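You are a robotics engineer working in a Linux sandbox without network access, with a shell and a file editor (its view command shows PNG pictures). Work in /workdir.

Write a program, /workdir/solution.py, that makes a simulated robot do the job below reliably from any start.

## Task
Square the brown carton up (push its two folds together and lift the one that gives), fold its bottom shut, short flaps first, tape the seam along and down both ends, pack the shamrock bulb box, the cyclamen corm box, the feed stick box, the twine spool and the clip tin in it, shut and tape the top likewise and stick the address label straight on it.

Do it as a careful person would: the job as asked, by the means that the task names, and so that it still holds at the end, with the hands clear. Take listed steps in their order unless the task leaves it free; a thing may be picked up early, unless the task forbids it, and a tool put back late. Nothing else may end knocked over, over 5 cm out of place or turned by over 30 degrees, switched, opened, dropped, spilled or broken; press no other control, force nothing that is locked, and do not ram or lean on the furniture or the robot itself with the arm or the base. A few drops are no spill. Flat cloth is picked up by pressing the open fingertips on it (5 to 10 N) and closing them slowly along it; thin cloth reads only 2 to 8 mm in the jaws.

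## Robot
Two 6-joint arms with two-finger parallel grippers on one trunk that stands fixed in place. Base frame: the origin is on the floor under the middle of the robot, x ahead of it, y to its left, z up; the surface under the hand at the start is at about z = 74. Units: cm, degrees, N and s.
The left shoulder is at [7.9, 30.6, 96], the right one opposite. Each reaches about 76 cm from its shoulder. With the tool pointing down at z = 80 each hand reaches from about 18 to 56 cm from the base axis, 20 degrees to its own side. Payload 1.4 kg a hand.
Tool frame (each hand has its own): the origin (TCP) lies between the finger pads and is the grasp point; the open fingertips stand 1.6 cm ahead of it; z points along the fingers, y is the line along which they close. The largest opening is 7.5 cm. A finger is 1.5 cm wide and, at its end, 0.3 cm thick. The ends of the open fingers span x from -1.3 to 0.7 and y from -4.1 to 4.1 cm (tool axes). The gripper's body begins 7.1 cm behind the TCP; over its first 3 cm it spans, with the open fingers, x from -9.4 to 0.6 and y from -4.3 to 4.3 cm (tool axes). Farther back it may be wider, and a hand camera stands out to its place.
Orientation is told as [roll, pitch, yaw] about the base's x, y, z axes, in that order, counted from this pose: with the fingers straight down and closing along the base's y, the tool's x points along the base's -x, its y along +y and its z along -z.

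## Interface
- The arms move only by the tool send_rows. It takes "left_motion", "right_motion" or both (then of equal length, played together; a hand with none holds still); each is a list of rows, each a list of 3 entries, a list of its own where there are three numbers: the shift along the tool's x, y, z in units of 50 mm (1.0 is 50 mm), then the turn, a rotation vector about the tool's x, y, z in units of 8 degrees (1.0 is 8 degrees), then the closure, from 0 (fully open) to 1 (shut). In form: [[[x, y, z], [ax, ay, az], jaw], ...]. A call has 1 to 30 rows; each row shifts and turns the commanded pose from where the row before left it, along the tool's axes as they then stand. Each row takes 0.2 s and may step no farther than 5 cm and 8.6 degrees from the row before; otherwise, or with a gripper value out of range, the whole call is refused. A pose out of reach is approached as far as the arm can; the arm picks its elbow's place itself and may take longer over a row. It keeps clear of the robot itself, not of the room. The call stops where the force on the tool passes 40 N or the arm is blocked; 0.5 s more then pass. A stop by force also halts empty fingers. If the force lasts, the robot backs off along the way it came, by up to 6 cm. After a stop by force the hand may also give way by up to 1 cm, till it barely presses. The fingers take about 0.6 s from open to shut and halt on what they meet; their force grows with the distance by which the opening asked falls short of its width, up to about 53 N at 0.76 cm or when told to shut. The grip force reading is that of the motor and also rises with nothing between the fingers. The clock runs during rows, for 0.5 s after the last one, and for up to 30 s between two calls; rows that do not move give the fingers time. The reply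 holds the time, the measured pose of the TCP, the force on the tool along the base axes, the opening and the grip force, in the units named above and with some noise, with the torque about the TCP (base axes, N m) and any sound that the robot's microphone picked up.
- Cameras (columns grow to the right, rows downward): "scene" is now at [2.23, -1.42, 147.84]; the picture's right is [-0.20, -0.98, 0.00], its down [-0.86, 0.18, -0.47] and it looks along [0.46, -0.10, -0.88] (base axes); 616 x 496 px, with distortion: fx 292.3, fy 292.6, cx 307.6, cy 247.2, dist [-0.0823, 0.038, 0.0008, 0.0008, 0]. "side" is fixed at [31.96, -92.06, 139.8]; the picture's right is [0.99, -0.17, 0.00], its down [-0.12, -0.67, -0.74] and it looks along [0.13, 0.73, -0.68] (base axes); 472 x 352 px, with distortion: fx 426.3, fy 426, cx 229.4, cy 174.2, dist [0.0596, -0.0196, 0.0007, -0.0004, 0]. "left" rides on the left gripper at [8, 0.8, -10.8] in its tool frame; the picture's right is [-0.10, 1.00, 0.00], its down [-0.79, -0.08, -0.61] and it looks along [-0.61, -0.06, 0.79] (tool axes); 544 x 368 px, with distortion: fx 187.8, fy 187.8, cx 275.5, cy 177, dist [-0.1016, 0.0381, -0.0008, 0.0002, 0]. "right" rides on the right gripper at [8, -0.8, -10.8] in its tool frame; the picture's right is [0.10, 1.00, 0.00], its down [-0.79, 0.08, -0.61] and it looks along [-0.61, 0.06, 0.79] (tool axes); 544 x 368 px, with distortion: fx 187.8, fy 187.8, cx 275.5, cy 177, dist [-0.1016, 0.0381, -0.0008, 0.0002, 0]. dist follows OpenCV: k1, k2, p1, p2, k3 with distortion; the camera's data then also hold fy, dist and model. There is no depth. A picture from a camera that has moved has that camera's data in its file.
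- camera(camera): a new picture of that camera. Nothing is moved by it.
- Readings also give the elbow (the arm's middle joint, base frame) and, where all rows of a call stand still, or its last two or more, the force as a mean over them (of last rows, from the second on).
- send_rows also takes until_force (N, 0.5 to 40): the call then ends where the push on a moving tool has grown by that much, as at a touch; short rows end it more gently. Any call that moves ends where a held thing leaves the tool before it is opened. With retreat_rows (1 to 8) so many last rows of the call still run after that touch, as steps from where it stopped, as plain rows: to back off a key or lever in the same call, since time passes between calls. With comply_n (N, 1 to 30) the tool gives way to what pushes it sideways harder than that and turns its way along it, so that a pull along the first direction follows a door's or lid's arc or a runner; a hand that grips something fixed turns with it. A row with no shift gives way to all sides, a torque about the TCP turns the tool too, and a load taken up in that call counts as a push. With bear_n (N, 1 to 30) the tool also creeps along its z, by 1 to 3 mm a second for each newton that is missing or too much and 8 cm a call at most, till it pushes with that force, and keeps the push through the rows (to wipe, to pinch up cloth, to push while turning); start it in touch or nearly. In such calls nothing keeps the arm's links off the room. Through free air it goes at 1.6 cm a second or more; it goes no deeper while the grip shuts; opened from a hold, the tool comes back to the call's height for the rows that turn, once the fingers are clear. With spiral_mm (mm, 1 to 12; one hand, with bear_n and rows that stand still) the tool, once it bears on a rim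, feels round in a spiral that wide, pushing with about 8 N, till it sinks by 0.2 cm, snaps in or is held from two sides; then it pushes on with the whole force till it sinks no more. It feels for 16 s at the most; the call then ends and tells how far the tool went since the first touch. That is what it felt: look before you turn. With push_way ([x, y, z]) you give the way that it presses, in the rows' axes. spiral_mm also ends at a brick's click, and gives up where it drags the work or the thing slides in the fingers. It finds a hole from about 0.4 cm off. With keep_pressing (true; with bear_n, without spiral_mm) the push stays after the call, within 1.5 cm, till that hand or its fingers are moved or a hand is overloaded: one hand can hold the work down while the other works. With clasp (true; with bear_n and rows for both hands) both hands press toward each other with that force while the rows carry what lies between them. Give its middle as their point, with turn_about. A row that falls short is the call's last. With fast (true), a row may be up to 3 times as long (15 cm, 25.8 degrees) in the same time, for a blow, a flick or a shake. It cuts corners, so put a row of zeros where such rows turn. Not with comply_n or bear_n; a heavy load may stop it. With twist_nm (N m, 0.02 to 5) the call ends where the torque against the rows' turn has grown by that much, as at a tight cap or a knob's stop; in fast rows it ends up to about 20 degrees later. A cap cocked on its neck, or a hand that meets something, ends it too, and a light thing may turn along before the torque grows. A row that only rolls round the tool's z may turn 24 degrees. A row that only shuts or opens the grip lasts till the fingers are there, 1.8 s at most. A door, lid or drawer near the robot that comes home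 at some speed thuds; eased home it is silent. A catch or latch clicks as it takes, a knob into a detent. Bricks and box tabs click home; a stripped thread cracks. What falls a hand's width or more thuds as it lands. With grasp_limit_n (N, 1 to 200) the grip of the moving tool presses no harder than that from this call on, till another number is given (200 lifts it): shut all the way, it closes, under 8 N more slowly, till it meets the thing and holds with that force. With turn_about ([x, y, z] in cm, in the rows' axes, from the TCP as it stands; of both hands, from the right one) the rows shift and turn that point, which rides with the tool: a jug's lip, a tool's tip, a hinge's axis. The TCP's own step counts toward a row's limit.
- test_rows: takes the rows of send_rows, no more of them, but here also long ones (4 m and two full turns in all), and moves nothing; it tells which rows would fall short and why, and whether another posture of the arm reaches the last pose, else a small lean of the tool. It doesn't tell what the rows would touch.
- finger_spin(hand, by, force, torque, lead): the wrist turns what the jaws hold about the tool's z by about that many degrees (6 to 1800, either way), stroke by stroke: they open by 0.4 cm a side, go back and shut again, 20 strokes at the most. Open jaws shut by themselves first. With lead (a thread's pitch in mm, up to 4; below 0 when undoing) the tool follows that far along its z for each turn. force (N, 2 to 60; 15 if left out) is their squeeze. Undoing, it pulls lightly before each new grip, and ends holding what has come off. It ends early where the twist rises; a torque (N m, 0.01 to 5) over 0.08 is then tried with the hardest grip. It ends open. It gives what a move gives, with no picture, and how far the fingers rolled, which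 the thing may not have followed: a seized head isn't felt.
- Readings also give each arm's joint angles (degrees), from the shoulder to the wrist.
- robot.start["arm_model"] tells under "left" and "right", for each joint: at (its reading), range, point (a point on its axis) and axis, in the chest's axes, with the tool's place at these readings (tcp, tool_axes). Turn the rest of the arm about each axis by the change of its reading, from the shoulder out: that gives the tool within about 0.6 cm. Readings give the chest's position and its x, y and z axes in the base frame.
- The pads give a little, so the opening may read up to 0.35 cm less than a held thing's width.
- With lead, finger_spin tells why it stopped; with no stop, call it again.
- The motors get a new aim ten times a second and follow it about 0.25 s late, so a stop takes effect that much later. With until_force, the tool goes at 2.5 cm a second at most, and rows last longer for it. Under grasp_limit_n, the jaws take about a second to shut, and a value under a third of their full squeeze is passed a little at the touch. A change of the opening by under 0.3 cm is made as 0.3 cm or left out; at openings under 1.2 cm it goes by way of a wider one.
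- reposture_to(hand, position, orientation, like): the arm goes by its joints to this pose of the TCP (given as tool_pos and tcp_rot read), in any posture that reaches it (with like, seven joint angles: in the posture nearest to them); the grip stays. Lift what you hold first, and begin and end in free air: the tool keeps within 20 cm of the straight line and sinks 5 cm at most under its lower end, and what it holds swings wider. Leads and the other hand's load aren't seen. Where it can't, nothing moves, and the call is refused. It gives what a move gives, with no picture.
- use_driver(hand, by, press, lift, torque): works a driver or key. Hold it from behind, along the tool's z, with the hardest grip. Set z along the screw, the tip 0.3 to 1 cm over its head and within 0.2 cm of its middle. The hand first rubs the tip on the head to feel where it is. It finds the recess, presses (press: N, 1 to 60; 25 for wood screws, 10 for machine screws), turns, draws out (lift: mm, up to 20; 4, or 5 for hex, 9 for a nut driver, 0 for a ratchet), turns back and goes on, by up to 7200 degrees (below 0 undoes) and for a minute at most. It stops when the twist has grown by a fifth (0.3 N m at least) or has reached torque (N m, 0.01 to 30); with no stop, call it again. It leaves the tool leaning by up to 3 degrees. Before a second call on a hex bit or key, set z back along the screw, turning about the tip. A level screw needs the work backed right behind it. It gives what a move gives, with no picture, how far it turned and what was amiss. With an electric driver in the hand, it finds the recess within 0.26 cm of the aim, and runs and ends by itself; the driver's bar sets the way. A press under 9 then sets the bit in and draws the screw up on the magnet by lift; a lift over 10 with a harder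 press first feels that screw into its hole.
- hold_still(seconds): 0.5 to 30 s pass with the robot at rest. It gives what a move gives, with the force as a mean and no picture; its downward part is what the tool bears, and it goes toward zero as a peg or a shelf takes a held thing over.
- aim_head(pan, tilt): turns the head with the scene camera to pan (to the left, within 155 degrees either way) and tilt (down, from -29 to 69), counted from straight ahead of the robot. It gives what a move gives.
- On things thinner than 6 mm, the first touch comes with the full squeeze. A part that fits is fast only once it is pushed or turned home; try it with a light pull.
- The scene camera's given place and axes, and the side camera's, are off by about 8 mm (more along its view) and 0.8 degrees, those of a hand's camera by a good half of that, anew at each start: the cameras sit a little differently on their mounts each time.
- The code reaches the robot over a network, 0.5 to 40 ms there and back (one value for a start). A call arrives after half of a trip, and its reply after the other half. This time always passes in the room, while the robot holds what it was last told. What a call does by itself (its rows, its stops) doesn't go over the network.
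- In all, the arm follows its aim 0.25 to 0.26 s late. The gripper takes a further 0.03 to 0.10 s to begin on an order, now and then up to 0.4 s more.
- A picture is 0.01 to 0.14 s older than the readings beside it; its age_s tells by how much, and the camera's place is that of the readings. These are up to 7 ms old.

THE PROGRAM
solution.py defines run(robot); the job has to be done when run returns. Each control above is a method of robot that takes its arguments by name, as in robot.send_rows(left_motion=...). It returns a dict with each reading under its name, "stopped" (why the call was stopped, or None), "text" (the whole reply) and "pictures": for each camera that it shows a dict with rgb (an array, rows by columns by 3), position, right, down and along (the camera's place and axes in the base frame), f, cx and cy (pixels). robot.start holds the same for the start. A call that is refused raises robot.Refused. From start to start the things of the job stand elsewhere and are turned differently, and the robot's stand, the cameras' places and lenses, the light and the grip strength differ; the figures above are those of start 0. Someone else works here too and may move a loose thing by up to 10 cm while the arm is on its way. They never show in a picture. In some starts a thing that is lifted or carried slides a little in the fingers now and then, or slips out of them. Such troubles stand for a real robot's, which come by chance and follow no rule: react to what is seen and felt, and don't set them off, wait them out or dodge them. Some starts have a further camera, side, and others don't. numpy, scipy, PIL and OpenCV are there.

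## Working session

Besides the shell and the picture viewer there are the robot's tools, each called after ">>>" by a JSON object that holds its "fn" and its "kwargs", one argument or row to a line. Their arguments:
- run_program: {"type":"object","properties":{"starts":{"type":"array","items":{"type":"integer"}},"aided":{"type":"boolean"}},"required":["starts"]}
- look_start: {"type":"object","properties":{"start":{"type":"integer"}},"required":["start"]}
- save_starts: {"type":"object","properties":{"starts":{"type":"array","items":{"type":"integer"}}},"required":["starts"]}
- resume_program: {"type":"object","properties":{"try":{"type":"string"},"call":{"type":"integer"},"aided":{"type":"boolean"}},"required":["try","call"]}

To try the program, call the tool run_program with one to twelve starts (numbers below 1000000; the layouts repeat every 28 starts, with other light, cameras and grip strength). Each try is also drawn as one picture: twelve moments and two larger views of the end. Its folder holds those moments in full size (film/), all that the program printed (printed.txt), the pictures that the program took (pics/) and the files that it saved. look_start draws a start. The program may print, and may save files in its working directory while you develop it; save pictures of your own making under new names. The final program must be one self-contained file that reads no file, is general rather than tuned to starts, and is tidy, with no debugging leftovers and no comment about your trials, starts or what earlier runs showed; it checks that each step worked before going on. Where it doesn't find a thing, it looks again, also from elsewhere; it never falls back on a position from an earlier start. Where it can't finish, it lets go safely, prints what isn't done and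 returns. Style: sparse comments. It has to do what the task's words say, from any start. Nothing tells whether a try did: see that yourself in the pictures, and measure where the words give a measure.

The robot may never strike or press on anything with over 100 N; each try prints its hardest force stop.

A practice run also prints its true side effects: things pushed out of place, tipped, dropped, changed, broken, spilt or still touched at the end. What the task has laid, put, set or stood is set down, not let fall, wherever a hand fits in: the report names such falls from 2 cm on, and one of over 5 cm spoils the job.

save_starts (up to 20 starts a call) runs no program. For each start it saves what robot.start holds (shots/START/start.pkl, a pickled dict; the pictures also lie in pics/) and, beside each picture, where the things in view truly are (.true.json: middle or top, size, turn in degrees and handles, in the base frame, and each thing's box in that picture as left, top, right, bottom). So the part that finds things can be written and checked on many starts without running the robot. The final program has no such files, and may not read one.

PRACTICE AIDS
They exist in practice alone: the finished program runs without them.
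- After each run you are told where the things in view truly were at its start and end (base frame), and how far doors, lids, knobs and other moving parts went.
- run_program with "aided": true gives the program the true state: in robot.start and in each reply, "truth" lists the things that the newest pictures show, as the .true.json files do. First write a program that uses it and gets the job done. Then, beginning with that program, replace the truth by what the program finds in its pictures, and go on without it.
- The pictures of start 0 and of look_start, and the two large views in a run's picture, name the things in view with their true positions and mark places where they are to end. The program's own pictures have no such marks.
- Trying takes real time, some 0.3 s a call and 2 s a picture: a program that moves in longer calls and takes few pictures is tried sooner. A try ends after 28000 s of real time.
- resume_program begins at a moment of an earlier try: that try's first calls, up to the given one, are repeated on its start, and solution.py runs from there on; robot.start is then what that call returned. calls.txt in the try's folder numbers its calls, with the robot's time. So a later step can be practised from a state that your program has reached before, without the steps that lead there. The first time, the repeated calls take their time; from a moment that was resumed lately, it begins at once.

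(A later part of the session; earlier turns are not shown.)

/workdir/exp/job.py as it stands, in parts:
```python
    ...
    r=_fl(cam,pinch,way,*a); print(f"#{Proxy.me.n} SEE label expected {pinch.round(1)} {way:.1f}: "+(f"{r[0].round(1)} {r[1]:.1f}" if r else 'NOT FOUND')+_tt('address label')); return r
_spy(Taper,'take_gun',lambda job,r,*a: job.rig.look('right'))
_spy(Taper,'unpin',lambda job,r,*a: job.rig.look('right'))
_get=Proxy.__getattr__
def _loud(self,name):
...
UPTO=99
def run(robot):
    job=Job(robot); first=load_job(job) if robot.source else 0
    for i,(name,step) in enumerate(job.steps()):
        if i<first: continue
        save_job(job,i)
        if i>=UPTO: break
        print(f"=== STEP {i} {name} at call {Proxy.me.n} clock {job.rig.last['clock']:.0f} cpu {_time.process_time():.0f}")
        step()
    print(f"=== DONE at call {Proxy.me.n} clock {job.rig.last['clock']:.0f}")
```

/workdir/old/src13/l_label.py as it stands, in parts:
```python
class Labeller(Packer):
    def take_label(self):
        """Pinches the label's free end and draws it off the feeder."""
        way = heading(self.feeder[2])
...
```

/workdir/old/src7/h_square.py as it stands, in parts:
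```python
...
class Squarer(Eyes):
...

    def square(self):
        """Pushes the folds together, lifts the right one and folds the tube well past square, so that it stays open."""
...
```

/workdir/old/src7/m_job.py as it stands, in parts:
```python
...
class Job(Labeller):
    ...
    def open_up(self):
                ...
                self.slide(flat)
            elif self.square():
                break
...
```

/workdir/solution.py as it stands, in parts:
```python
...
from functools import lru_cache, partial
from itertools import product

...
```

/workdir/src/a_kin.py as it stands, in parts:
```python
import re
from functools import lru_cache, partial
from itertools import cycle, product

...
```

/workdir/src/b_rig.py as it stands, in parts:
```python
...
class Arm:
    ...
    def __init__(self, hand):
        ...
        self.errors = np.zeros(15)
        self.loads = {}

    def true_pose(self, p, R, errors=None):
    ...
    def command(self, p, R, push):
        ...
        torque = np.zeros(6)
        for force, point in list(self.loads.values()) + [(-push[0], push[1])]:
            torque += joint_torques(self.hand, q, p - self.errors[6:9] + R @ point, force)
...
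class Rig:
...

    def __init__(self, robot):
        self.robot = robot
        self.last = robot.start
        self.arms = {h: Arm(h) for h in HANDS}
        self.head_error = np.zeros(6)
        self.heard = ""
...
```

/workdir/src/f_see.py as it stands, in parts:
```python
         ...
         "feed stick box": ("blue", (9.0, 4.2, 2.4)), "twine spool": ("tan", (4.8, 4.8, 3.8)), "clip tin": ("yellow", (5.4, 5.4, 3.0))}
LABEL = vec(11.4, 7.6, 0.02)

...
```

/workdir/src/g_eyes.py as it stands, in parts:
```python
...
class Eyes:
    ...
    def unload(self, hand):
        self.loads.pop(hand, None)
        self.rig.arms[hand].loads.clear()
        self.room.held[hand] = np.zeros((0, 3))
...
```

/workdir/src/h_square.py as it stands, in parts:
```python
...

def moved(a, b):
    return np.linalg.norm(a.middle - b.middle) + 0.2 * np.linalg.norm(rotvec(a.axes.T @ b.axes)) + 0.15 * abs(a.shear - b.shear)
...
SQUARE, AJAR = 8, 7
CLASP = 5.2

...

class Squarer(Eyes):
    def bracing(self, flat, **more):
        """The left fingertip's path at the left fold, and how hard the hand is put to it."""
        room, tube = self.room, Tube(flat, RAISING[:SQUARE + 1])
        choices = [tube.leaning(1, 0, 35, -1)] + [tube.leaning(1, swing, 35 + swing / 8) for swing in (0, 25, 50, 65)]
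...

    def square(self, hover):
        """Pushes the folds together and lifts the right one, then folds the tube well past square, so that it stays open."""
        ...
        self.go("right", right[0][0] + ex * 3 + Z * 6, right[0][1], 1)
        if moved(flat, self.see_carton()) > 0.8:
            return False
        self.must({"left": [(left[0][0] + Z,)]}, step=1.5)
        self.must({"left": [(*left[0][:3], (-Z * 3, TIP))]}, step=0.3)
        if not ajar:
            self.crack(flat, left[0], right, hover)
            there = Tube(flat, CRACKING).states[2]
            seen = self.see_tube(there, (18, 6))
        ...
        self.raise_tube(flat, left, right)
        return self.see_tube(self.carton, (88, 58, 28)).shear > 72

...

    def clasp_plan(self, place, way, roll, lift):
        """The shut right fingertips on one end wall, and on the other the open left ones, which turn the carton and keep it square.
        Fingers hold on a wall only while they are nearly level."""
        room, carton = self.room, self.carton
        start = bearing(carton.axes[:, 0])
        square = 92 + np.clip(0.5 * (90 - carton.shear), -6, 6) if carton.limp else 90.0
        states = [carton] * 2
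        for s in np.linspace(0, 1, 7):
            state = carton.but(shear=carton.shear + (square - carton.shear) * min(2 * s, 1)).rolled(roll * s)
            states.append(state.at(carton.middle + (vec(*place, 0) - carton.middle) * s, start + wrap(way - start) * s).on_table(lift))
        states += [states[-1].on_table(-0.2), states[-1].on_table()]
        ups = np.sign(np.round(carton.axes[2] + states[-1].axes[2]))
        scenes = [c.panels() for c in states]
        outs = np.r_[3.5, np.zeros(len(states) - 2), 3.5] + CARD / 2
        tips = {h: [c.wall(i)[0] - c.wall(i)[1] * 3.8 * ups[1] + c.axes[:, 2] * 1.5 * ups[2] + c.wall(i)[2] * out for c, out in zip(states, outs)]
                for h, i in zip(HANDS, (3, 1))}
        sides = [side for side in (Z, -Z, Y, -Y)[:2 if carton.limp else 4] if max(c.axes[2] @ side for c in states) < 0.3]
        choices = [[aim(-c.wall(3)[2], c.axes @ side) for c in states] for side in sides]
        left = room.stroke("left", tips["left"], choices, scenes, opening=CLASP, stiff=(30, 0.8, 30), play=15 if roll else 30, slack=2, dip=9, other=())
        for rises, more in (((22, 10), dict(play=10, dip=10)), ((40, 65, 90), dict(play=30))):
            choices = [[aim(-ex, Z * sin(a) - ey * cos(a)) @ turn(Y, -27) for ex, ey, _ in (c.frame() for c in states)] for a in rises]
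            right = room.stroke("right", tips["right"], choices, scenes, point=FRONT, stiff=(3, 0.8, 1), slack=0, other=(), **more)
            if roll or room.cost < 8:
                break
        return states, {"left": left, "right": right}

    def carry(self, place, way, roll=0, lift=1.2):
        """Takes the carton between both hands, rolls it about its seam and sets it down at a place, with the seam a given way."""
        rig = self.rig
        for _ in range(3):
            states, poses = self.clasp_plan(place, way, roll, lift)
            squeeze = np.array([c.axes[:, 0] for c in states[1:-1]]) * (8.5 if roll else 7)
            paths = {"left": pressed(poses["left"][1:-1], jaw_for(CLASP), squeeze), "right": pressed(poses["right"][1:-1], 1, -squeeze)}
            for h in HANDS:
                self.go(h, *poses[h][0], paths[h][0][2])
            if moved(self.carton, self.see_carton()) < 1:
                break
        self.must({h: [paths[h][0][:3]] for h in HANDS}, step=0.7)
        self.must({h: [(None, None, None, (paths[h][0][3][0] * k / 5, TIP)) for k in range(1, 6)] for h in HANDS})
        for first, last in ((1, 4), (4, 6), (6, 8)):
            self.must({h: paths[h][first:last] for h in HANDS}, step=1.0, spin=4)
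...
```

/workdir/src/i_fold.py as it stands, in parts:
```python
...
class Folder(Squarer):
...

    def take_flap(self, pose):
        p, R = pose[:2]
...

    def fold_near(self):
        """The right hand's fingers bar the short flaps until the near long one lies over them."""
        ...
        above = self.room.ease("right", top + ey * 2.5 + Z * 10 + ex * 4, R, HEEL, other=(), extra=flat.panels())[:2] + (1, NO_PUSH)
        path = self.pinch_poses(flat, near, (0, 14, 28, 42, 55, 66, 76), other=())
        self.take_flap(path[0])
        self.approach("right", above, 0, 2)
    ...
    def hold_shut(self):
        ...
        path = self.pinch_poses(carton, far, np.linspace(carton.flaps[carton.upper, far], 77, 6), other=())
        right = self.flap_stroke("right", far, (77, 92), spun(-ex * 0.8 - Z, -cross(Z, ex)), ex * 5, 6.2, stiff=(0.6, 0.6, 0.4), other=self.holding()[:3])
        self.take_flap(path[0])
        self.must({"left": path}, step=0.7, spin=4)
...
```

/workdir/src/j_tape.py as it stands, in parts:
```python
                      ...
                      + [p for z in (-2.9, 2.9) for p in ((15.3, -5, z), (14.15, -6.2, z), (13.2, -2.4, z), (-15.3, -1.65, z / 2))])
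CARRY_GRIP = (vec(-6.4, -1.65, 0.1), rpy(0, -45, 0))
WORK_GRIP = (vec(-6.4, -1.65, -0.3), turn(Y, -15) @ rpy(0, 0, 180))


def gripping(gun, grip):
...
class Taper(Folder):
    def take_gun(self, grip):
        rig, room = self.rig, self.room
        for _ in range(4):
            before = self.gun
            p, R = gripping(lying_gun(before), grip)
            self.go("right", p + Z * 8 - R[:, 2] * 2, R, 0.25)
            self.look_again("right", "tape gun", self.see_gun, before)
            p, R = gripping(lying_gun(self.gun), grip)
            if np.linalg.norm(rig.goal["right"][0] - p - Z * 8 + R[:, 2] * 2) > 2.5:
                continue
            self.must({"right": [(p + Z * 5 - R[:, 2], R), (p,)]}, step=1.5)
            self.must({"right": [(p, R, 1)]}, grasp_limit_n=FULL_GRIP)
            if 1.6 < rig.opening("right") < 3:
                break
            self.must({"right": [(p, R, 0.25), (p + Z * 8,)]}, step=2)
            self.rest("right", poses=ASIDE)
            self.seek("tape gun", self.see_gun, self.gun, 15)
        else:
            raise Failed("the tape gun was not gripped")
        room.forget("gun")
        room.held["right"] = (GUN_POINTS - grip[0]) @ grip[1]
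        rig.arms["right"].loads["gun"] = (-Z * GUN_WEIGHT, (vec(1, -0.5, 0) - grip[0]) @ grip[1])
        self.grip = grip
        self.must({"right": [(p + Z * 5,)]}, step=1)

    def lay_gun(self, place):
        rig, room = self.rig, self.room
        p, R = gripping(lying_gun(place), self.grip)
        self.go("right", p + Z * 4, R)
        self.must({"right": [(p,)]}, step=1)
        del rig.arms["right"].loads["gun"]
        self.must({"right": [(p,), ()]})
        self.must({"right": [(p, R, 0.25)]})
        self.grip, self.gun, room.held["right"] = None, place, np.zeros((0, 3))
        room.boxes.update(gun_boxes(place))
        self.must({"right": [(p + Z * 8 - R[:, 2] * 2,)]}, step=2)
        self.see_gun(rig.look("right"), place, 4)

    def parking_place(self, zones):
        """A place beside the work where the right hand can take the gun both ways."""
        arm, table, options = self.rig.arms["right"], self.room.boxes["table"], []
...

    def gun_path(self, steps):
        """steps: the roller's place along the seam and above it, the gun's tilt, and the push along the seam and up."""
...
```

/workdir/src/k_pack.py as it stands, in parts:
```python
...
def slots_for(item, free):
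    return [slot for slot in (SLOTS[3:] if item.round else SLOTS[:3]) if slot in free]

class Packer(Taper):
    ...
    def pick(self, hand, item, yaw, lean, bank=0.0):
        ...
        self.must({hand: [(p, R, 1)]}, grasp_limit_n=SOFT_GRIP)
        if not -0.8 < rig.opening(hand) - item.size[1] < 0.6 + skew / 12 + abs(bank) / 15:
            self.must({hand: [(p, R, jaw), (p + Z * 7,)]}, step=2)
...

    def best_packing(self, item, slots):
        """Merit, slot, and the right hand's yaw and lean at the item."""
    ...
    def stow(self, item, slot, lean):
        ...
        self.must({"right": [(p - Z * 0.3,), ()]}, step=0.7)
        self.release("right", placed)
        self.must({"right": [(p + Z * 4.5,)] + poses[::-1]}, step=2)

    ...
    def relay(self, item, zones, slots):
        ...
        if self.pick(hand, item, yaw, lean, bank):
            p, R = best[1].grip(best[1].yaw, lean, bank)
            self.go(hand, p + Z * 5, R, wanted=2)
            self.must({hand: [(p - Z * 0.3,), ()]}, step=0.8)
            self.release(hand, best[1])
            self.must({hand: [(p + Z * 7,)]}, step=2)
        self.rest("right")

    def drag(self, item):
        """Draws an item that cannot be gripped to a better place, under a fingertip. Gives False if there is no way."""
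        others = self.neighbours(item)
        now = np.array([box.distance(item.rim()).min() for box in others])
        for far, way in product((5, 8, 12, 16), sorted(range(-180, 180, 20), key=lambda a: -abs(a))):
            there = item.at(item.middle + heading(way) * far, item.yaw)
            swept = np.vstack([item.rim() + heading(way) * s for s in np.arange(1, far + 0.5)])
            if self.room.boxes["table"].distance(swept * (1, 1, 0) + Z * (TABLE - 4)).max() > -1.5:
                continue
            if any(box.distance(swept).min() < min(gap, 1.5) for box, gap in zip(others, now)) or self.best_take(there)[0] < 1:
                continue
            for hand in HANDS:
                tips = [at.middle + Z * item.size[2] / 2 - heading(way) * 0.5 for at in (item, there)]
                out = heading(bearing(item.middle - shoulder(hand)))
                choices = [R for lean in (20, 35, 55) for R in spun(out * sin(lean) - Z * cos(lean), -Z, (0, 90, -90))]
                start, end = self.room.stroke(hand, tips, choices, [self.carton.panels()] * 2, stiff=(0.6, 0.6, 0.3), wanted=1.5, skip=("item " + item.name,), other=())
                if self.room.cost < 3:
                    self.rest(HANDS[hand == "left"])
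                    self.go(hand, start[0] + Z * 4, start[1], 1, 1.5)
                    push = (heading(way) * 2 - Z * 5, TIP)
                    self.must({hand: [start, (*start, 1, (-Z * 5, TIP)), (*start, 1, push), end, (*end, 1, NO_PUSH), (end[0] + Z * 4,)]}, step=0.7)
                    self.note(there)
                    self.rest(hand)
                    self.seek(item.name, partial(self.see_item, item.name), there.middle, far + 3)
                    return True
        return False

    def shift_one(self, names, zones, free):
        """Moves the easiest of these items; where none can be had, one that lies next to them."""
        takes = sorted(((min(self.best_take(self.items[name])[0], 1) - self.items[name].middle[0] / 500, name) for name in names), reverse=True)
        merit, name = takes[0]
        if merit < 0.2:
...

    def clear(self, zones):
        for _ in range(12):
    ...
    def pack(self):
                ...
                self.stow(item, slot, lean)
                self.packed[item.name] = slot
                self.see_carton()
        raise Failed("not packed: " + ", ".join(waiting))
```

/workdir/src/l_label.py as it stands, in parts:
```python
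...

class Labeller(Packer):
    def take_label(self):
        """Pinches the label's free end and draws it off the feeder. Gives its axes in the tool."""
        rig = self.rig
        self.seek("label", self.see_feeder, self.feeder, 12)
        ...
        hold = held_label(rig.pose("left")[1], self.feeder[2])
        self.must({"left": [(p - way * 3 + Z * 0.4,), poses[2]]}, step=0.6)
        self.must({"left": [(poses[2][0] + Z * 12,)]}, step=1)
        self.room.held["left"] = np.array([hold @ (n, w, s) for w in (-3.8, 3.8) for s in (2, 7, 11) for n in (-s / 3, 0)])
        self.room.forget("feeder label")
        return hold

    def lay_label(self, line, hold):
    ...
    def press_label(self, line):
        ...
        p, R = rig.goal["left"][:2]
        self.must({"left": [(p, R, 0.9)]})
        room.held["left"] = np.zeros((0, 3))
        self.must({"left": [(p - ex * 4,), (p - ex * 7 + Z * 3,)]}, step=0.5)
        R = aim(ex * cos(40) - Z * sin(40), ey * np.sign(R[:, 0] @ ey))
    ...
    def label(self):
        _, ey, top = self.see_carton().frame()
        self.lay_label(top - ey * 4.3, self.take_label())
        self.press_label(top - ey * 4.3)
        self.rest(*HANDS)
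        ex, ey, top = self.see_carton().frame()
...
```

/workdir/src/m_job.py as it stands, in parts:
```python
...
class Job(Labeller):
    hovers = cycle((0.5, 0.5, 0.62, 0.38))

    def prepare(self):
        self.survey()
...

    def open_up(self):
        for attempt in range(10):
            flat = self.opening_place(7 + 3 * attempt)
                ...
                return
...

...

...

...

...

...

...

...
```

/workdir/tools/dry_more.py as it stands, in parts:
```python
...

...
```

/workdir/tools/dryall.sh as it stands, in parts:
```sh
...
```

```bash
cd /workdir; cat > /tmp/e.py <<'E'
exec(open('/workdir/tools/sub.py').read())
sub('b_rig','        self.loads = {}\n','        self.weight = NO_PUSH\n')
sub('b_rig','for force, point in list(self.loads.values()) + [(-push[0], push[1])]:','for force, point in (self.weight, (-push[0], push[1])):')
sub('g_eyes','self.rig.arms[hand].loads.clear()','self.rig.arms[hand].weight = NO_PUSH')
sub('h_square','CLASP = 5.2','CLASP = 4.8')
cut('h_square','    def clasp_plan',None,'''    def clasp_plan(self, place, way, roll, lift):
        """The shut right fingertips on one end wall, and on the other the open left ones, which turn the carton and keep it square.
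        Fingers hold on a wall only while they are nearly level. Gives the carton's states, the hands' poses, the left opening and a cost."""
        room, carton = self.room, self.carton
        start = bearing(carton.axes[:, 0])
        square = 92 + np.clip(0.5 * (90 - carton.shear), -6, 6) if carton.limp else 90.0
        states = [carton] * 2
        for s in np.linspace(0, 1, 7):
            state = carton.but(shear=carton.shear + (square - carton.shear) * min(2 * s, 1)).rolled(roll * s)
            states.append(state.at(carton.middle + (vec(*place, 0) - carton.middle) * s, start + wrap(way - start) * s).on_table(lift))
        states += [states[-1].on_table(-0.2), states[-1].on_table()]
        ups = np.sign(np.round(carton.axes[2] + states[-1].axes[2]))
        scenes, frames = [c.panels() for c in states], [c.frame() for c in states]
        low = carton.stance == UPRIGHT and not roll
        away = np.r_[1, np.zeros(len(states) - 2), 1]
        tips = {h: [c.wall(i)[0] - c.wall(i)[1] * 4.5 * ups[1] + c.axes[:, 2] * (1.5 + low) * ups[2] + c.wall(i)[2] * (CARD / 2 + 3 * off) + Z * 2.5 * off
                    for c, off in zip(states, away)] for h, i in zip(HANDS, (3, 1))}
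        if low:
            choices = [[aim(ex * cos(30) - Z * sin(30), ey * side) for ex, ey, _ in frames] for side in (-1, 1)]
            left = room.stroke("left", tips["left"], choices, scenes, stiff=(3, 1, 1), play=8, other=())
        else:
            sides = [side for side in (Z, -Z, Y, -Y)[:2 if carton.limp else 4] if max(c.axes[2] @ side for c in states) < 0.3]
            choices = [[aim(-c.wall(3)[2], c.axes @ side) for c in states] for side in sides]
            left = room.stroke("left", tips["left"], choices, scenes, opening=CLASP, stiff=(30, 0.8, 30), play=15 if roll else 30, slack=2, dip=9, other=())
        cost = room.cost
        for rises, more in (((22, 10), dict(play=10, dip=10)), ((40, 65, 90), dict(play=30))):
            choices = [[aim(-ex, Z * sin(a) - ey * cos(a)) @ turn(Y, -27) for ex, ey, _ in frames] for a in rises]
            right = room.stroke("right", tips["right"], choices, scenes, point=FRONT, stiff=(3, 0.8, 1), slack=0, other=(), **more)
            if roll or room.cost < 8:
                break
        return states, {"left": left, "right": right}, CLASP * (not low), cost + room.cost

    def carry(self, place, way, roll=0, lift=1.2):
        """Takes the carton between both hands, rolls it about its seam and sets it down at a place, with the seam a given way."""
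        rig = self.rig
        for _ in range(5):
            states, poses, opening, _ = self.clasp_plan(place, way, roll, lift)
            if self.clear(self.zones + swept_zones(poses["left"], opening), 0.8):
                continue
            squeeze = np.array([c.axes[:, 0] for c in states[1:-1]]) * (8.5 if roll else 7)
            paths = {"left": pressed(poses["left"][1:-1], jaw_for(opening), squeeze), "right": pressed(poses["right"][1:-1], 1, -squeeze)}
            for h in HANDS:
                self.go(h, *poses[h][0], paths[h][0][2])
            if moved(self.carton, self.see_carton()) < 1:
                break
        else:
            raise Failed("the carton does not stay where it is")
        self.must({h: [paths[h][0][:3]] for h in HANDS}, step=0.7)
        self.must({h: [(None, None, None, (paths[h][0][3][0] * k / 5, TIP)) for k in range(1, 6)] for h in HANDS})
        for first, last in ((1, 4), (4, 6), (6, 8)):
            self.must({h: paths[h][first:last] for h in HANDS}, step=1.0, spin=4)
            tips = [p + R @ TIP for p, R in map(rig.pose, HANDS)]
            if (tips[1] - tips[0]) @ states[last].axes[:, 0] < LONG - 3:
                print("The carton has slipped from the hands.")
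                break
        else:
            self.must({h: paths[h][-1:] for h in HANDS}, step=0.5)
            last = len(states) - 1
        self.must({h: [(None, None, None, (rig.goal[h][3][0] * k / 4, TIP)) for k in (3, 2, 1, 0)] for h in HANDS})
        out = {h: states[last].axes[:, 0] * side for h, side in zip(HANDS, (-1, 1))}
        self.must({h: [(rig.goal[h][0] + out[h] * 1.5,), (rig.goal[h][0] + out[h] * 3 + Z * 2.5,)] for h in HANDS}, step=0.8)
        ends = (states[-1], states[0]) if roll else states[-1:]
        self.see_carton(*(c.but(shear=90.0).at(states[last].middle, bearing(states[last].axes[:, 0])) for c in ends))

    def bring(self, place, way, within=2.0):
        """Shifts the carton to a place; it is lifted only while it stands on open flaps."""
        for slack in (0, 1.5, 2.5, 3.5):
            if moved(self.carton, self.carton.at(place, way)) < within + slack and abs(self.carton.shear - 90) < 4 + slack:
                return
            self.carry(place, way, 0, 1.2 * (self.carton.stance == BOTTOM_UP))
        raise Failed("the carton did not come to its place")
''')
sub('h_square','''def moved(a, b):''','''def swept_zones(poses, opening):
    """The ground that a hand passes over at the height of the items."""
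    points = np.vstack([np.vstack(hand_points(opening)) @ R.T + p for p, R in poses])
    low = np.float32(points[points[:, 2] < TABLE + 4.3, :2])
    return [Box(vec(*middle, TABLE), turn(Z, yaw), (*size, 60)) for middle, size, yaw in [cv2.minAreaRect(low)]] if len(low) else []


def moved(a, b):''')
# folding
cut('i_fold','    def take_flap','    def fold_near','''    def take_flap(self, i, pose):
        """A flap that is missed is taken to be bent farther."""
        p, R = pose[:2]
        self.approach("left", (p, R, 0.3), -R[:, 2] * 6, 2)
        if moved(self.carton, self.see_carton()) > 1:
            raise Failed("the carton has moved")
        self.must({"left": [(p,)]}, step=1)
        self.must({"left": [(p, R, 1)]}, grasp_limit_n=FULL_GRIP)
        if not 0.12 < self.rig.opening("left") < 0.6:
            self.carton = self.carton.folded({i: (self.carton.flaps[self.carton.upper, i] + 22) % 66})
            raise Failed("the long flap was not gripped")

    def leave_flap(self, pose, jaw):
        p, R = pose[:2]
        out = self.room.ease("left", p - R[:, 2] * 4.5, R, 0 * Z, stiff=(1, 1, 5), wanted=3, play=14, other=())[:2]
        self.must({"left": [(p, R, jaw, NO_PUSH)]})
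        self.must({"left": [(p - R[:, 2] * 1.5, out[1]), out]}, step=1, spin=4)

''')
sub('i_fold','path = self.pinch_poses(flat, near, (0, 14, 28, 42, 55, 66, 76), other=())\n        self.take_flap(path[0])',
 'path = self.pinch_poses(flat, near, np.maximum((0, 14, 28, 42, 55, 66, 76), carton.flaps[carton.upper, near]), other=())\n        self.take_flap(near, path[0])')
sub('i_fold','''other=self.holding()[:3])
        self.take_flap(path[0])''','''other=self.holding()[:3])
        self.take_flap(far, path[0])''')
# gun
cut('j_tape','    def take_gun','    def gun_path','''    def take_gun(self, grip):
        """Gives False where the gun has gone elsewhere or stays behind."""
        rig, before = self.rig, self.gun
        p, R = gripping(lying_gun(before), grip)
        self.go("right", p + Z * 8 - R[:, 2] * 2, R, 0.25)
        self.look_again("right", "tape gun", self.see_gun, before)
        p, R = gripping(lying_gun(self.gun), grip)
        if np.linalg.norm(rig.goal["right"][0] - p - Z * 8 + R[:, 2] * 2) > 2.5 or abs(wrap(self.gun[2] - before[2])) > 15:
            return False
        self.must({"right": [(p + Z * 5 - R[:, 2], R), (p,)]}, step=1.5)
        self.must({"right": [(p, R, 1)]}, grasp_limit_n=FULL_GRIP)
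        if not 1.6 < rig.opening("right") < 3:
            raise Failed("the tape gun was not gripped")
        self.room.forget("gun")
        self.take_up("right", "tape gun", (GUN_POINTS - grip[0]) @ grip[1], partial(self.lay_gun, self.gun))
        self.grip, self.home = grip, self.gun if self.home is None else self.home
        rig.arms["right"].weight = (-Z * GUN_WEIGHT, (vec(1, -0.5, 0) - grip[0]) @ grip[1])
        self.must({"right": [(p,), (p + Z * 5,)]}, step=1)
        return True

    def lay_gun(self, place):
        rig = self.rig
        p, R = gripping(lying_gun(place), self.grip)
        self.go("right", p + Z * 4, R)
        self.must({"right": [(p,)]}, step=1)
        self.unload("right")
        self.gun = place
        self.room.boxes.update(gun_boxes(place))
        self.must({"right": [(p,), ()]})
        self.must({"right": [(p, R, 0.25)]})
        self.must({"right": [(p + Z * 8 - R[:, 2] * 2,)]}, step=2)
        self.see_gun(rig.look("right"), place, 4)

    def grip_merit(self, grip, *places):
        """Positive where the right hand reaches the gun at all these places and is clear."""
        arm, gaps = self.rig.arms["right"], self.room.checker("right", 5.6, ("table", "gun"), self.carton.panels(), ())
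        poses = [gripping(lying_gun(place), grip) for place in places]
        return min(min((arm.reach(p + Z * up, R) - 5) / 5, gaps(arm.joints(p + Z * up, R))[1].min(), 2) for p, R in poses for up in (0, 7))

    def move_gun(self, place):
        """Goes by way of the parking place where no grip serves both ends."""
        for _ in range(5):
            if np.linalg.norm((self.gun - place)[:2]) < 3 and abs(wrap(self.gun[2] - place[2])) < 10:
                return
            options = [(self.grip_merit(grip, self.gun, to) - 0.1 * rank - 1.5 * detour, grip, to)
                       for detour, to in enumerate((place, self.parking)) for rank, grip in enumerate(GRIPS)]
            _, grip, to = max(options, key=lambda option: option[0])
            self.rest("left")
            if self.take_gun(grip):
                self.lay_gun(to)
        raise Failed("the tape gun did not come to its place")

    def parking_place(self, zones):
        """A place beside the work where the right hand can take the gun both ways."""
        arm, table, options = self.rig.arms["right"], self.room.boxes["table"], []
        for x, y, yaw in product(range(33, 52, 2), range(-68, -40, 2), range(-130, -99, 6)):
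            place = vec(*(vec(x, y, 0) - turn(Z, yaw) @ WORK_GRIP[0])[:2], yaw)
            middle, axes = gun = lying_gun(place)
            points = GUN_POINTS @ axes.T + middle
            clear = min(zone.distance(points).min() for zone in zones)
            inside = -max(table.distance(vec(*(middle + axes @ vec(*foot, 0))[:2], TABLE - 4)) for foot in ((3.9, 4), (3.9, -2), (8, 0)))
            if clear > 4 and inside > 1:
                poses = [gripping(gun, grip) for grip in (GRIPS[0], WORK_GRIP)]
                spare = min(arm.reach(p + Z * up, R) for p, R in poses for up in (0, 7))
                stretch = max(np.hypot(*(vec(x, y, 0) - shoulder("right"))[:2]) - 50, 0)
                options.append((min(spare, 16) + min(clear, 14) + 2 * min(inside, 4) - stretch, *place))
        if not options:
            raise Failed("no place was found to lay the tape gun")
        return np.array(max(options)[1:])

''')
sub('j_tape','''CARRY_GRIP = (vec(-6.4, -1.65, 0.1), rpy(0, -45, 0))
WORK_GRIP = (vec(-6.4, -1.65, -0.3), turn(Y, -15) @ rpy(0, 0, 180))
''','''WORK_GRIP = (vec(-6.4, -1.65, -0.3), turn(Y, -15) @ rpy(0, 0, 180))
GRIPS = [(vec(-6.4, -1.65, z), rpy(0, -lean, 0)) for z, lean in ((0.1, 45), (-0.1, 30), (-0.3, 15))] + [WORK_GRIP]
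''')
# packing
sub('k_pack','(SLOTS[3:] if item.round else SLOTS[:3])','(SLOTS[3:] if item.name in ROUND else SLOTS[:3])')
sub('f_see','LABEL = vec(','ROUND = ("twine spool", "clip tin")\nLABEL = vec(')
cut('k_pack','        if not -0.8 < rig.opening(hand)','    def best_packing','''        if not -0.8 < rig.opening(hand) - item.size[1] < 0.9 + skew / 12 + abs(bank) / 15:
            self.must({hand: [(p, R, jaw), (p + Z * 7,)]}, step=2)
            self.tumbled.add(name)
            return False
        room.forget("item " + name)
        self.take_up(hand, name, (seen.box().corners() - p) @ R, partial(self.set_down, hand, seen, p, R))
        self.must({hand: [(p + Z * 5,)]}, step=1.5)
        return True

    def release(self, hand, item):
        self.unload(hand)
        self.note(item)
        self.must({hand: [(None, None, jaw_for(self.rig.opening(hand) + 1.2))]})

    def set_down(self, hand, item, p, R):
        self.go(hand, p + Z * 5, R, wanted=2)
        self.must({hand: [(p - Z * 0.3,), ()]}, step=0.8)
        self.release(hand, item)
        self.must({hand: [(p + Z * 7,)]}, step=2)

''')
sub('k_pack','''            p, R = best[1].grip(best[1].yaw, lean, bank)
            self.go(hand, p + Z * 5, R, wanted=2)
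            self.must({hand: [(p - Z * 0.3,), ()]}, step=0.8)
            self.release(hand, best[1])
            self.must({hand: [(p + Z * 7,)]}, step=2)
''','''            self.set_down(hand, best[1], *best[1].grip(best[1].yaw, lean, bank))
''')
sub('k_pack','''        self.release("right", placed)
''','''        self.packed[item.name] = slot
        self.release("right", placed)
''')
sub('k_pack','''                self.packed[item.name] = slot
                self.see_carton()''','''                self.see_carton()''')
cut('k_pack','    def drag(','    def shift_one','''    def drag(self, item):
        """Shifts an item that cannot be gripped to a better place, with a fingertip behind it or on it. Gives False if there is no way."""
        others = self.neighbours(item)
        now = np.array([box.distance(item.rim()).min() for box in others])
        for far, way in product((5, 8, 12, 16), map(heading, sorted(range(-180, 180, 20), key=lambda a: -abs(a)))):
            ends = item, item.at(item.middle + way * far, item.yaw)
            swept = np.vstack([item.rim() + way * s for s in np.arange(1, far + 0.5)])
            if self.room.boxes["table"].distance(swept * (1, 1, 0) + Z * (TABLE - 4)).max() > -1.5:
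                continue
            if any(box.distance(swept).min() < min(gap, 1.5) for box, gap in zip(others, now)) or self.best_take(ends[1])[0] < 1:
                continue
            back, half = ((item.middle - item.rim()) @ way).max() + 1.3, item.size[2] / 2
            styles = ((Z * half - way, (15, 30), 8, 1), (Z * (1.2 - half) - way * back, (20, 35, 55), 90, 0))
            for (offset, leans, play, press), hand in product(styles, HANDS):
                out = heading(bearing(item.middle - shoulder(hand)))
                choices = [R for lean in leans for R in spun(out * sin(lean) - Z * cos(lean), -Z, (0, 90, -90))]
                start, end = self.room.stroke(hand, [at.middle + offset for at in ends], choices, [self.carton.panels() + [at.box()] for at in ends],
                                              stiff=(0.6, 0.6, 0.3), wanted=1.5, play=play, skip=("item " + item.name,), other=())
                if self.room.cost < 3:
                    self.rest(HANDS[hand == "left"])
                    self.go(hand, start[0] + Z * 5, start[1], 1, 1.5)
                    down, pull = (-Z * 5 * press, TIP), ((way * 2 - Z * 5) * press, TIP)
                    self.must({hand: [start, (*start, 1, down), (*start, 1, pull), end, (*end, 1, NO_PUSH), (end[0] + Z * 5,)]}, step=0.7)
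                    self.note(ends[1])
                    self.tumbled.add(item.name)
                    self.rest(hand)
                    self.seek(item.name, partial(self.see_item, item.name), ends[1].middle, far + 3)
                    return True
        return False

''')
cut('k_pack','    def clear(','    def pack','''    def clear(self, zones, margin=1.7):
        """Gives True if anything had to be moved."""
        for count in range(12):
            loose = [item for name, item in self.items.items() if name not in self.packed]
            blocking = [item.name for item in loose if min(zone.distance(item.rim()).min() for zone in zones) < margin]
            if not blocking:
                return count > 0
            self.shift_one(blocking, zones, SLOTS)
        raise Failed("the work place could not be cleared")

''')
sub('l_label','''        self.room.held["left"] = np.array([hold @ (n, w, s) for w in (-3.8, 3.8) for s in (2, 7, 11) for n in (-s / 3, 0)])
        self.room.forget("feeder label")
        return hold
''','''        self.room.forget("feeder label")
        self.hold = hold
''')
sub('l_label','''        self.must({"left": [(p - way * 3 + Z * 0.4,), poses[2]]}, step=0.6)
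''','''        self.take_up("left", "label", np.array([hold @ (n, w, s) for w in (-3.8, 3.8) for s in (2, 7, 11) for n in (-s / 3, 0)]), None)
        self.must({"left": [(p - way * 3 + Z * 0.4,), poses[2]]}, step=0.6)
''')
sub('l_label','"""Pinches the label\'s free end and draws it off the feeder. Gives its axes in the tool."""','"""Pinches the label\'s free end and draws it off the feeder."""')
sub('l_label','''        self.must({"left": [(p, R, 0.9)]})
        room.held["left"] = np.zeros((0, 3))
''','''        self.unload("left")
        self.stuck = True
        self.must({"left": [(p, R, 0.9)]})
''')
sub('l_label','''        self.lay_label(top - ey * 4.3, self.take_label())
        self.press_label(top - ey * 4.3)
''','''        if not self.stuck:
            if "left" not in self.loads:
                self.take_label()
            self.lay_label(top - ey * 4.3, self.hold)
            self.press_label(top - ey * 4.3)
''')
sub('l_label','''class Labeller(Packer):
''','''class Labeller(Packer):
    hold, stuck = None, False

''')
cut('m_job','    def stand',None,'''    def stand(self, stance):
        """Rolls the carton a quarter turn at a time, well away from the table's edge."""
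        for _ in range(5):
            if self.carton.stance == stance:
                return
            self.bring(self.roll_spot, roll_way(self.roll_spot), 3)
            roll = max((90, -90), key=lambda a: self.carton.rolled(a).axes[:, 2] @ (Z * stance + X * 0.5))
            spot = self.roll_spot
            if self.carton.rolled(roll).stance == UPRIGHT:
                spots = [self.pack_spot + (dx, dy) for dy in (0, -5, -10) for dx in (2, 5) if self.pack_spot[1] + dy > -33]
                spot = min(spots, key=lambda s: self.clasp_plan(s, roll_way(s), roll, 2)[3] + 0.2 * np.linalg.norm(s - self.pack_spot))
            self.carry(spot, roll_way(spot), roll, 2)
        raise Failed("the carton was not turned")

    def set_up(self, stance):
        self.stand(stance)
        self.bring(self.pack_spot if stance == UPRIGHT else self.spot, FOLD_WAY)

    def fold_flaps(self, stance, fold):
        self.stand(stance)
        self.bring(self.pack_spot if stance == UPRIGHT else self.spot, FOLD_WAY, 3.5)
        fold()

    def tape_seam(self, stance):
        if stance not in self.taped:
            self.stand(stance)
            self.move_gun(self.parking)
            self.bring(self.spot, tape_way(self.spot), 1.5)
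            self.hold_shut()
            if not any(self.take_gun(WORK_GRIP) for _ in range(2)):
                raise Failed("the tape gun was not at its place")
            self.tape()
            self.taped.add(stance)
            self.lay_gun(self.parking)
        self.see_carton()

    def return_gun(self):
        self.move_gun(self.home)
        self.rest("right")

    def steps(self):
        def closing(end, stance, peak):
            return [(f"folding the {end} short flaps", partial(self.fold_flaps, stance, partial(self.fold_short, peak))),
                    (f"folding the {end} long flap", partial(self.fold_flaps, stance, self.fold_near)),
                    (f"shutting and taping the {end}", partial(self.tape_seam, stance))]

        return [("finding the things", self.prepare), ("squaring the carton", self.open_up),
                ("standing the carton up", partial(self.set_up, BOTTOM_UP)), *closing("bottom", BOTTOM_UP, 130),
                ("turning the carton over", partial(self.set_up, UPRIGHT)), ("packing", self.pack), *closing("top", UPRIGHT, 126),
                ("putting the tape gun back", self.return_gun), ("sticking the label on", self.label)]

    def let_go(self):
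        """Stops all pressing, sets down what is held and takes the hands away. Gives what has slipped, and where."""
        rig, lost = self.rig, {}
        for hand in HANDS:
            if self.slipped(hand):
                lost[self.loads[hand][0]] = rig.pose(hand)[0]
                self.unload(hand)
            rig.sync(hand)
        self.unfound.update(lost)
        rig.follow({hand: [()] for hand in HANDS})
        for hand in set(HANDS) - set(self.loads):
            p, R, jaw, _ = rig.goal[hand]
            if jaw == 1 and rig.opening(hand) > 0.12:
                rig.move(hand, jaw=jaw_for(rig.opening(hand) + 1.5))
                rig.move(hand, p - R[:, 2] * 4.5, step=1)
            elif p[2] < TABLE + 16:
                rig.move(hand, p + Z * 2.5 - R[:, 2] * 1.5, step=1)
        if self.carton:
            carton = self.carton
            if carton.stance and carton.stance not in self.taped:
                self.carton = carton.folded(dict(enumerate(np.minimum(carton.flaps[carton.upper], (45, 80, 45, 80)))))
            with suppress(Failed):
                self.find_carton()
        for _, _, put_back in list(self.loads.values()):
            if put_back:
                put_back()
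        self.rest(*sorted(HANDS, key=lambda hand: -rig.goal[hand][0][2]))

    def find_carton(self):
        """In whatever way it may have come to lie."""
        carton = self.carton
        if carton.limp and carton.stance == LYING:
            self.see_tube(carton, (carton.shear, 2, 25, 55, 88))
        else:
            self.see_carton(*(carton.rolled(angle) for angle in (0, 90, -90)), reach=8)

    def recover(self):
        self.let_go()
        if not self.zones:
            return
        self.rest(*HANDS, poses=ASIDE)
        self.find_carton()
        cam = self.rig.look("scene")
        self.see_gun(cam, self.gun, 15)
        for name, item in list(self.items.items()):
            if name not in self.packed and name not in self.unfound:
                self.see_item(name, cam, item.middle, 12)
        for name, place in list(self.unfound.items()):
            self.find_fallen(name, place, cam)
            del self.unfound[name]

    def find_fallen(self, name, place, cam):
        if name == "tape gun":
            self.seek(name, self.see_gun, vec(*place[:2], 0), 30, cam)
        elif name in ITEMS:
            self.tumbled.add(name)
            inside = np.abs((place - self.carton.middle) @ self.carton.axes[:, :2]) < (LONG / 2 + 2, WIDE / 2 + 2)
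            if self.carton.stance == UPRIGHT and inside.all() and not self.see_item(name, cam, place, 30):
                self.packed[name] = slots_for(self.items[name], [slot for slot in SLOTS if slot not in self.packed.values()])[0]
            else:
                self.seek(name, partial(self.see_item, name), place, 30, cam)

    def attempt(self, name, step):
        for tries in range(5):
            try:
                if tries:
                    self.recover()
                step()
                return True
            except (Failed, self.rig.robot.Refused) as trouble:
                print(f"Trouble in {name}: {trouble}.")
        with suppress(Failed, self.rig.robot.Refused):
            self.let_go()
        return False


def run(robot):
    job = Job(robot)
    steps = job.steps()
    while steps and job.attempt(*steps[0]):
        steps.pop(0)
    print("Not done: " + "; ".join(name for name, _ in steps) + "." if steps else "The parcel is packed, taped and labelled.")
''')
sub('m_job','''    hovers = cycle((0.5, 0.5, 0.62, 0.38))

''','''    def __init__(self, robot):
        super().__init__(robot)
        self.zones, self.taped, self.unfound, self.squarings = [], set(), {}, 0

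''')
cut('m_job','    def open_up','    def stand','''    def open_up(self):
        for attempt in range(8):
            if self.carton.shear > 72:
                return
            flat = self.opening_place(7 + 3 * attempt)
            foot, way = flat.wall(0)[0], bearing(flat.axes[:, 0])
            self.clear(self.zones + [zone(foot, way, -12, -3, 14, 11), zone(foot, way, 8.5, 0, 40, 26)])
            if flat is self.carton:
                self.square((0.5, 0.62, 0.38)[self.squarings % 3])
            else:
                self.slide(flat)
        raise Failed("the carton does not open")

''')
sub('a_kin','import cycle, product','import product')
sub('a_kin','from functools','from contextlib import suppress\nfrom functools')
sub('h_square','''        if moved(flat, self.see_carton()) > 0.8:
            return False
''','''        if moved(flat, self.see_carton()) > 0.8:
            return
''')
sub('h_square','''            self.crack(flat, left[0], right, hover)
''','''            self.crack(flat, left[0], right, (0.5, 0.62, 0.38)[self.cracks % 3])
            self.cracks += 1
''')
sub('h_square','def square(self, hover):','def square(self):')
sub('m_job','self.square((0.5, 0.62, 0.38)[self.squarings % 3])','self.square()')
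sub('m_job','self.zones, self.taped, self.unfound, self.squarings = [], set(), {}, 0','self.zones, self.taped, self.unfound = [], set(), {}')
sub('h_square','class Squarer(Eyes):\n','class Squarer(Eyes):\n    cracks = 0\n\n')
sub('h_square','''step=0.8)
                return False
''','''step=0.8)
                return
''')
sub('h_square','return self.see_tube(self.carton, (88, 58, 28)).shear > 72','self.see_tube(self.carton, (88, 58, 28))')
# dev harness
s=open('/workdir/exp/job.py').read()
s=s[:s.index('UPTO=99')]+'''UPTO=99
def run(robot):
    job=Job(robot); first=load_job(job) if robot.source else 0
    for i,(name,step) in enumerate(job.steps()):
        if i<first: continue
        if not job.loads: save_job(job,i)
        if i>=UPTO: break
        print(f"=== STEP {i} {name} at call {Proxy.me.n} clock {job.rig.last['clock']:.0f} cpu {_time.process_time():.0f}")
        if not job.attempt(name,step): print('=== GAVE UP',name); return
    print(f"=== DONE at call {Proxy.me.n} clock {job.rig.last['clock']:.0f}")
'''
s=s.replace("_spy(Taper,'take_gun',lambda job,r,*a: job.rig.look('right'))\n_spy(Taper,'unpin',lambda job,r,*a: job.rig.look('right'))\n","")
open('/workdir/exp/job.py','w').write(s)
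E
python3 /tmp/e.py; cat tools/mk.sh; grep -n "Refused" tools/dbg.py; sed -i 's/def see_carton(s,\*g,\*\*k): s.carton=g\[0\] if g else s.carton; return s.carton/def see_carton(s,*g,**k): s.carton=g[0] if g else s.carton; return s.carton/' tools/dry2.py; sed -n '/def slide/,$p' tools/dry_more.py | tail -5; timeout 500 tools/dryall.sh 99 "[0,11,20,2]"
```

```text
#!/bin/bash
# usage: mk.sh experiment.py [run_dir call]  -> solution.py = src/* + dbg + experiment (+ replay)
cd /workdir
cat src/*.py tools/devcal.py tools/dbg.py $1 > solution.py
SRC=None; N=0
if [ -n "$2" ]; then SRC="'$(ls -d /workdir/runs/$2*)'"; N=$3; fi
cat >> solution.py <<X

_run = run
def run(robot):
    try: _run(Proxy(robot, $SRC, $N))
    except Exception: print(_tb.format_exc())
X
python3 -m py_compile solution.py
37:            self.Refused = robot.Refused if robot else Exception
40:            self.Refused = robot.Refused

def find_label(cam,pinch,way,*a): return pinch,way
_roll=Job.roll
def _r(s,steps,brace=None): _roll(s,steps,brace); return 3
Dry.roll=_r
0: r[ 47. -25.] s[ 43.5 -17. ] p[ 41. -17.] tw>34,11 fe>39,4 cy>56,11 [r-59 l1] | d R d 9s Traceback (most recent call last):
  File "/workdir/tools/dry2.py", line 66, in <module>
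    for STEP,(name,f) in enumerate(J.steps()[:upto]): f(); NOTE+=['|'] if STEP==1 else []
                                                      ~^^
  File "<string>", line 88, in fold_flaps
  File "<string>", line 69, in fold_near
TypeError: _take_flap() takes 2 positional arguments but 3 were given

     2:carry/clasp_plan costr 14
20: r[ 44. -28.] s[ 41. -28.] p[ 41. -28.] sh>29,-2 cy>42,-6 slide[-3. -1.]-21 [r-58 l4] | d R d 13s Traceback (most recent call last):
  File "/workdir/tools/dry2.py", line 66, in <module>
    for STEP,(name,f) in enumerate(J.steps()[:upto]): f(); NOTE+=['|'] if STEP==1 else []
                                                      ~^^
  File "<string>", line 88, in fold_flaps
  File "<string>", line 69, in fold_near
TypeError: _take_flap() takes 2 positional arguments but 3 were given

     1:squaring_cost/cracking costr 73; 1:slide/slide costl 19; 1:square/bracing costl 14; 1:open_up/square hitl feeder l 0.6; 1:square/_ot hitl feeder l 0.6; 1:square/raise_tube hitl feeder l 0.6; 2:carry/clasp_plan costr 28; 2:carry/clasp_plan costl 14; 2:_c/carry hitl feeder l 0.9; 2:_c/carry reachr 4.8; 3:fold_flaps/fold_short reachr 4.4
11: r[ 47. -17.] s[ 43.5 -17. ] p[ 41. -23.] sh>34,8 [r-49 l61] | d R d 8s Traceback (most recent call last):
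  File "/workdir/tools/dry2.py", line 66, in <module>
    for STEP,(name,f) in enumerate(J.steps()[:upto]): f(); NOTE+=['|'] if STEP==1 else []
                                                      ~^^
  File "<string>", line 88, in fold_flaps
  File "<string>", line 69, in fold_near
TypeError: _take_flap() takes 2 positional arguments but 3 were given

2: r[ 52. -24.] s[ 45. -17.] p[ 43. -17.] cy>39,6 tw>39,18 [r-67 l18] | d R d 8s Traceback (most recent call last):
  File "/workdir/tools/dry2.py", line 66, in <module>
    for STEP,(name,f) in enumerate(J.steps()[:upto]): f(); NOTE+=['|'] if STEP==1 else []
                                                      ~^^
  File "<string>", line 88, in fold_flaps
  File "<string>", line 69, in fold_near
TypeError: _take_flap() takes 2 positional arguments but 3 were given
```

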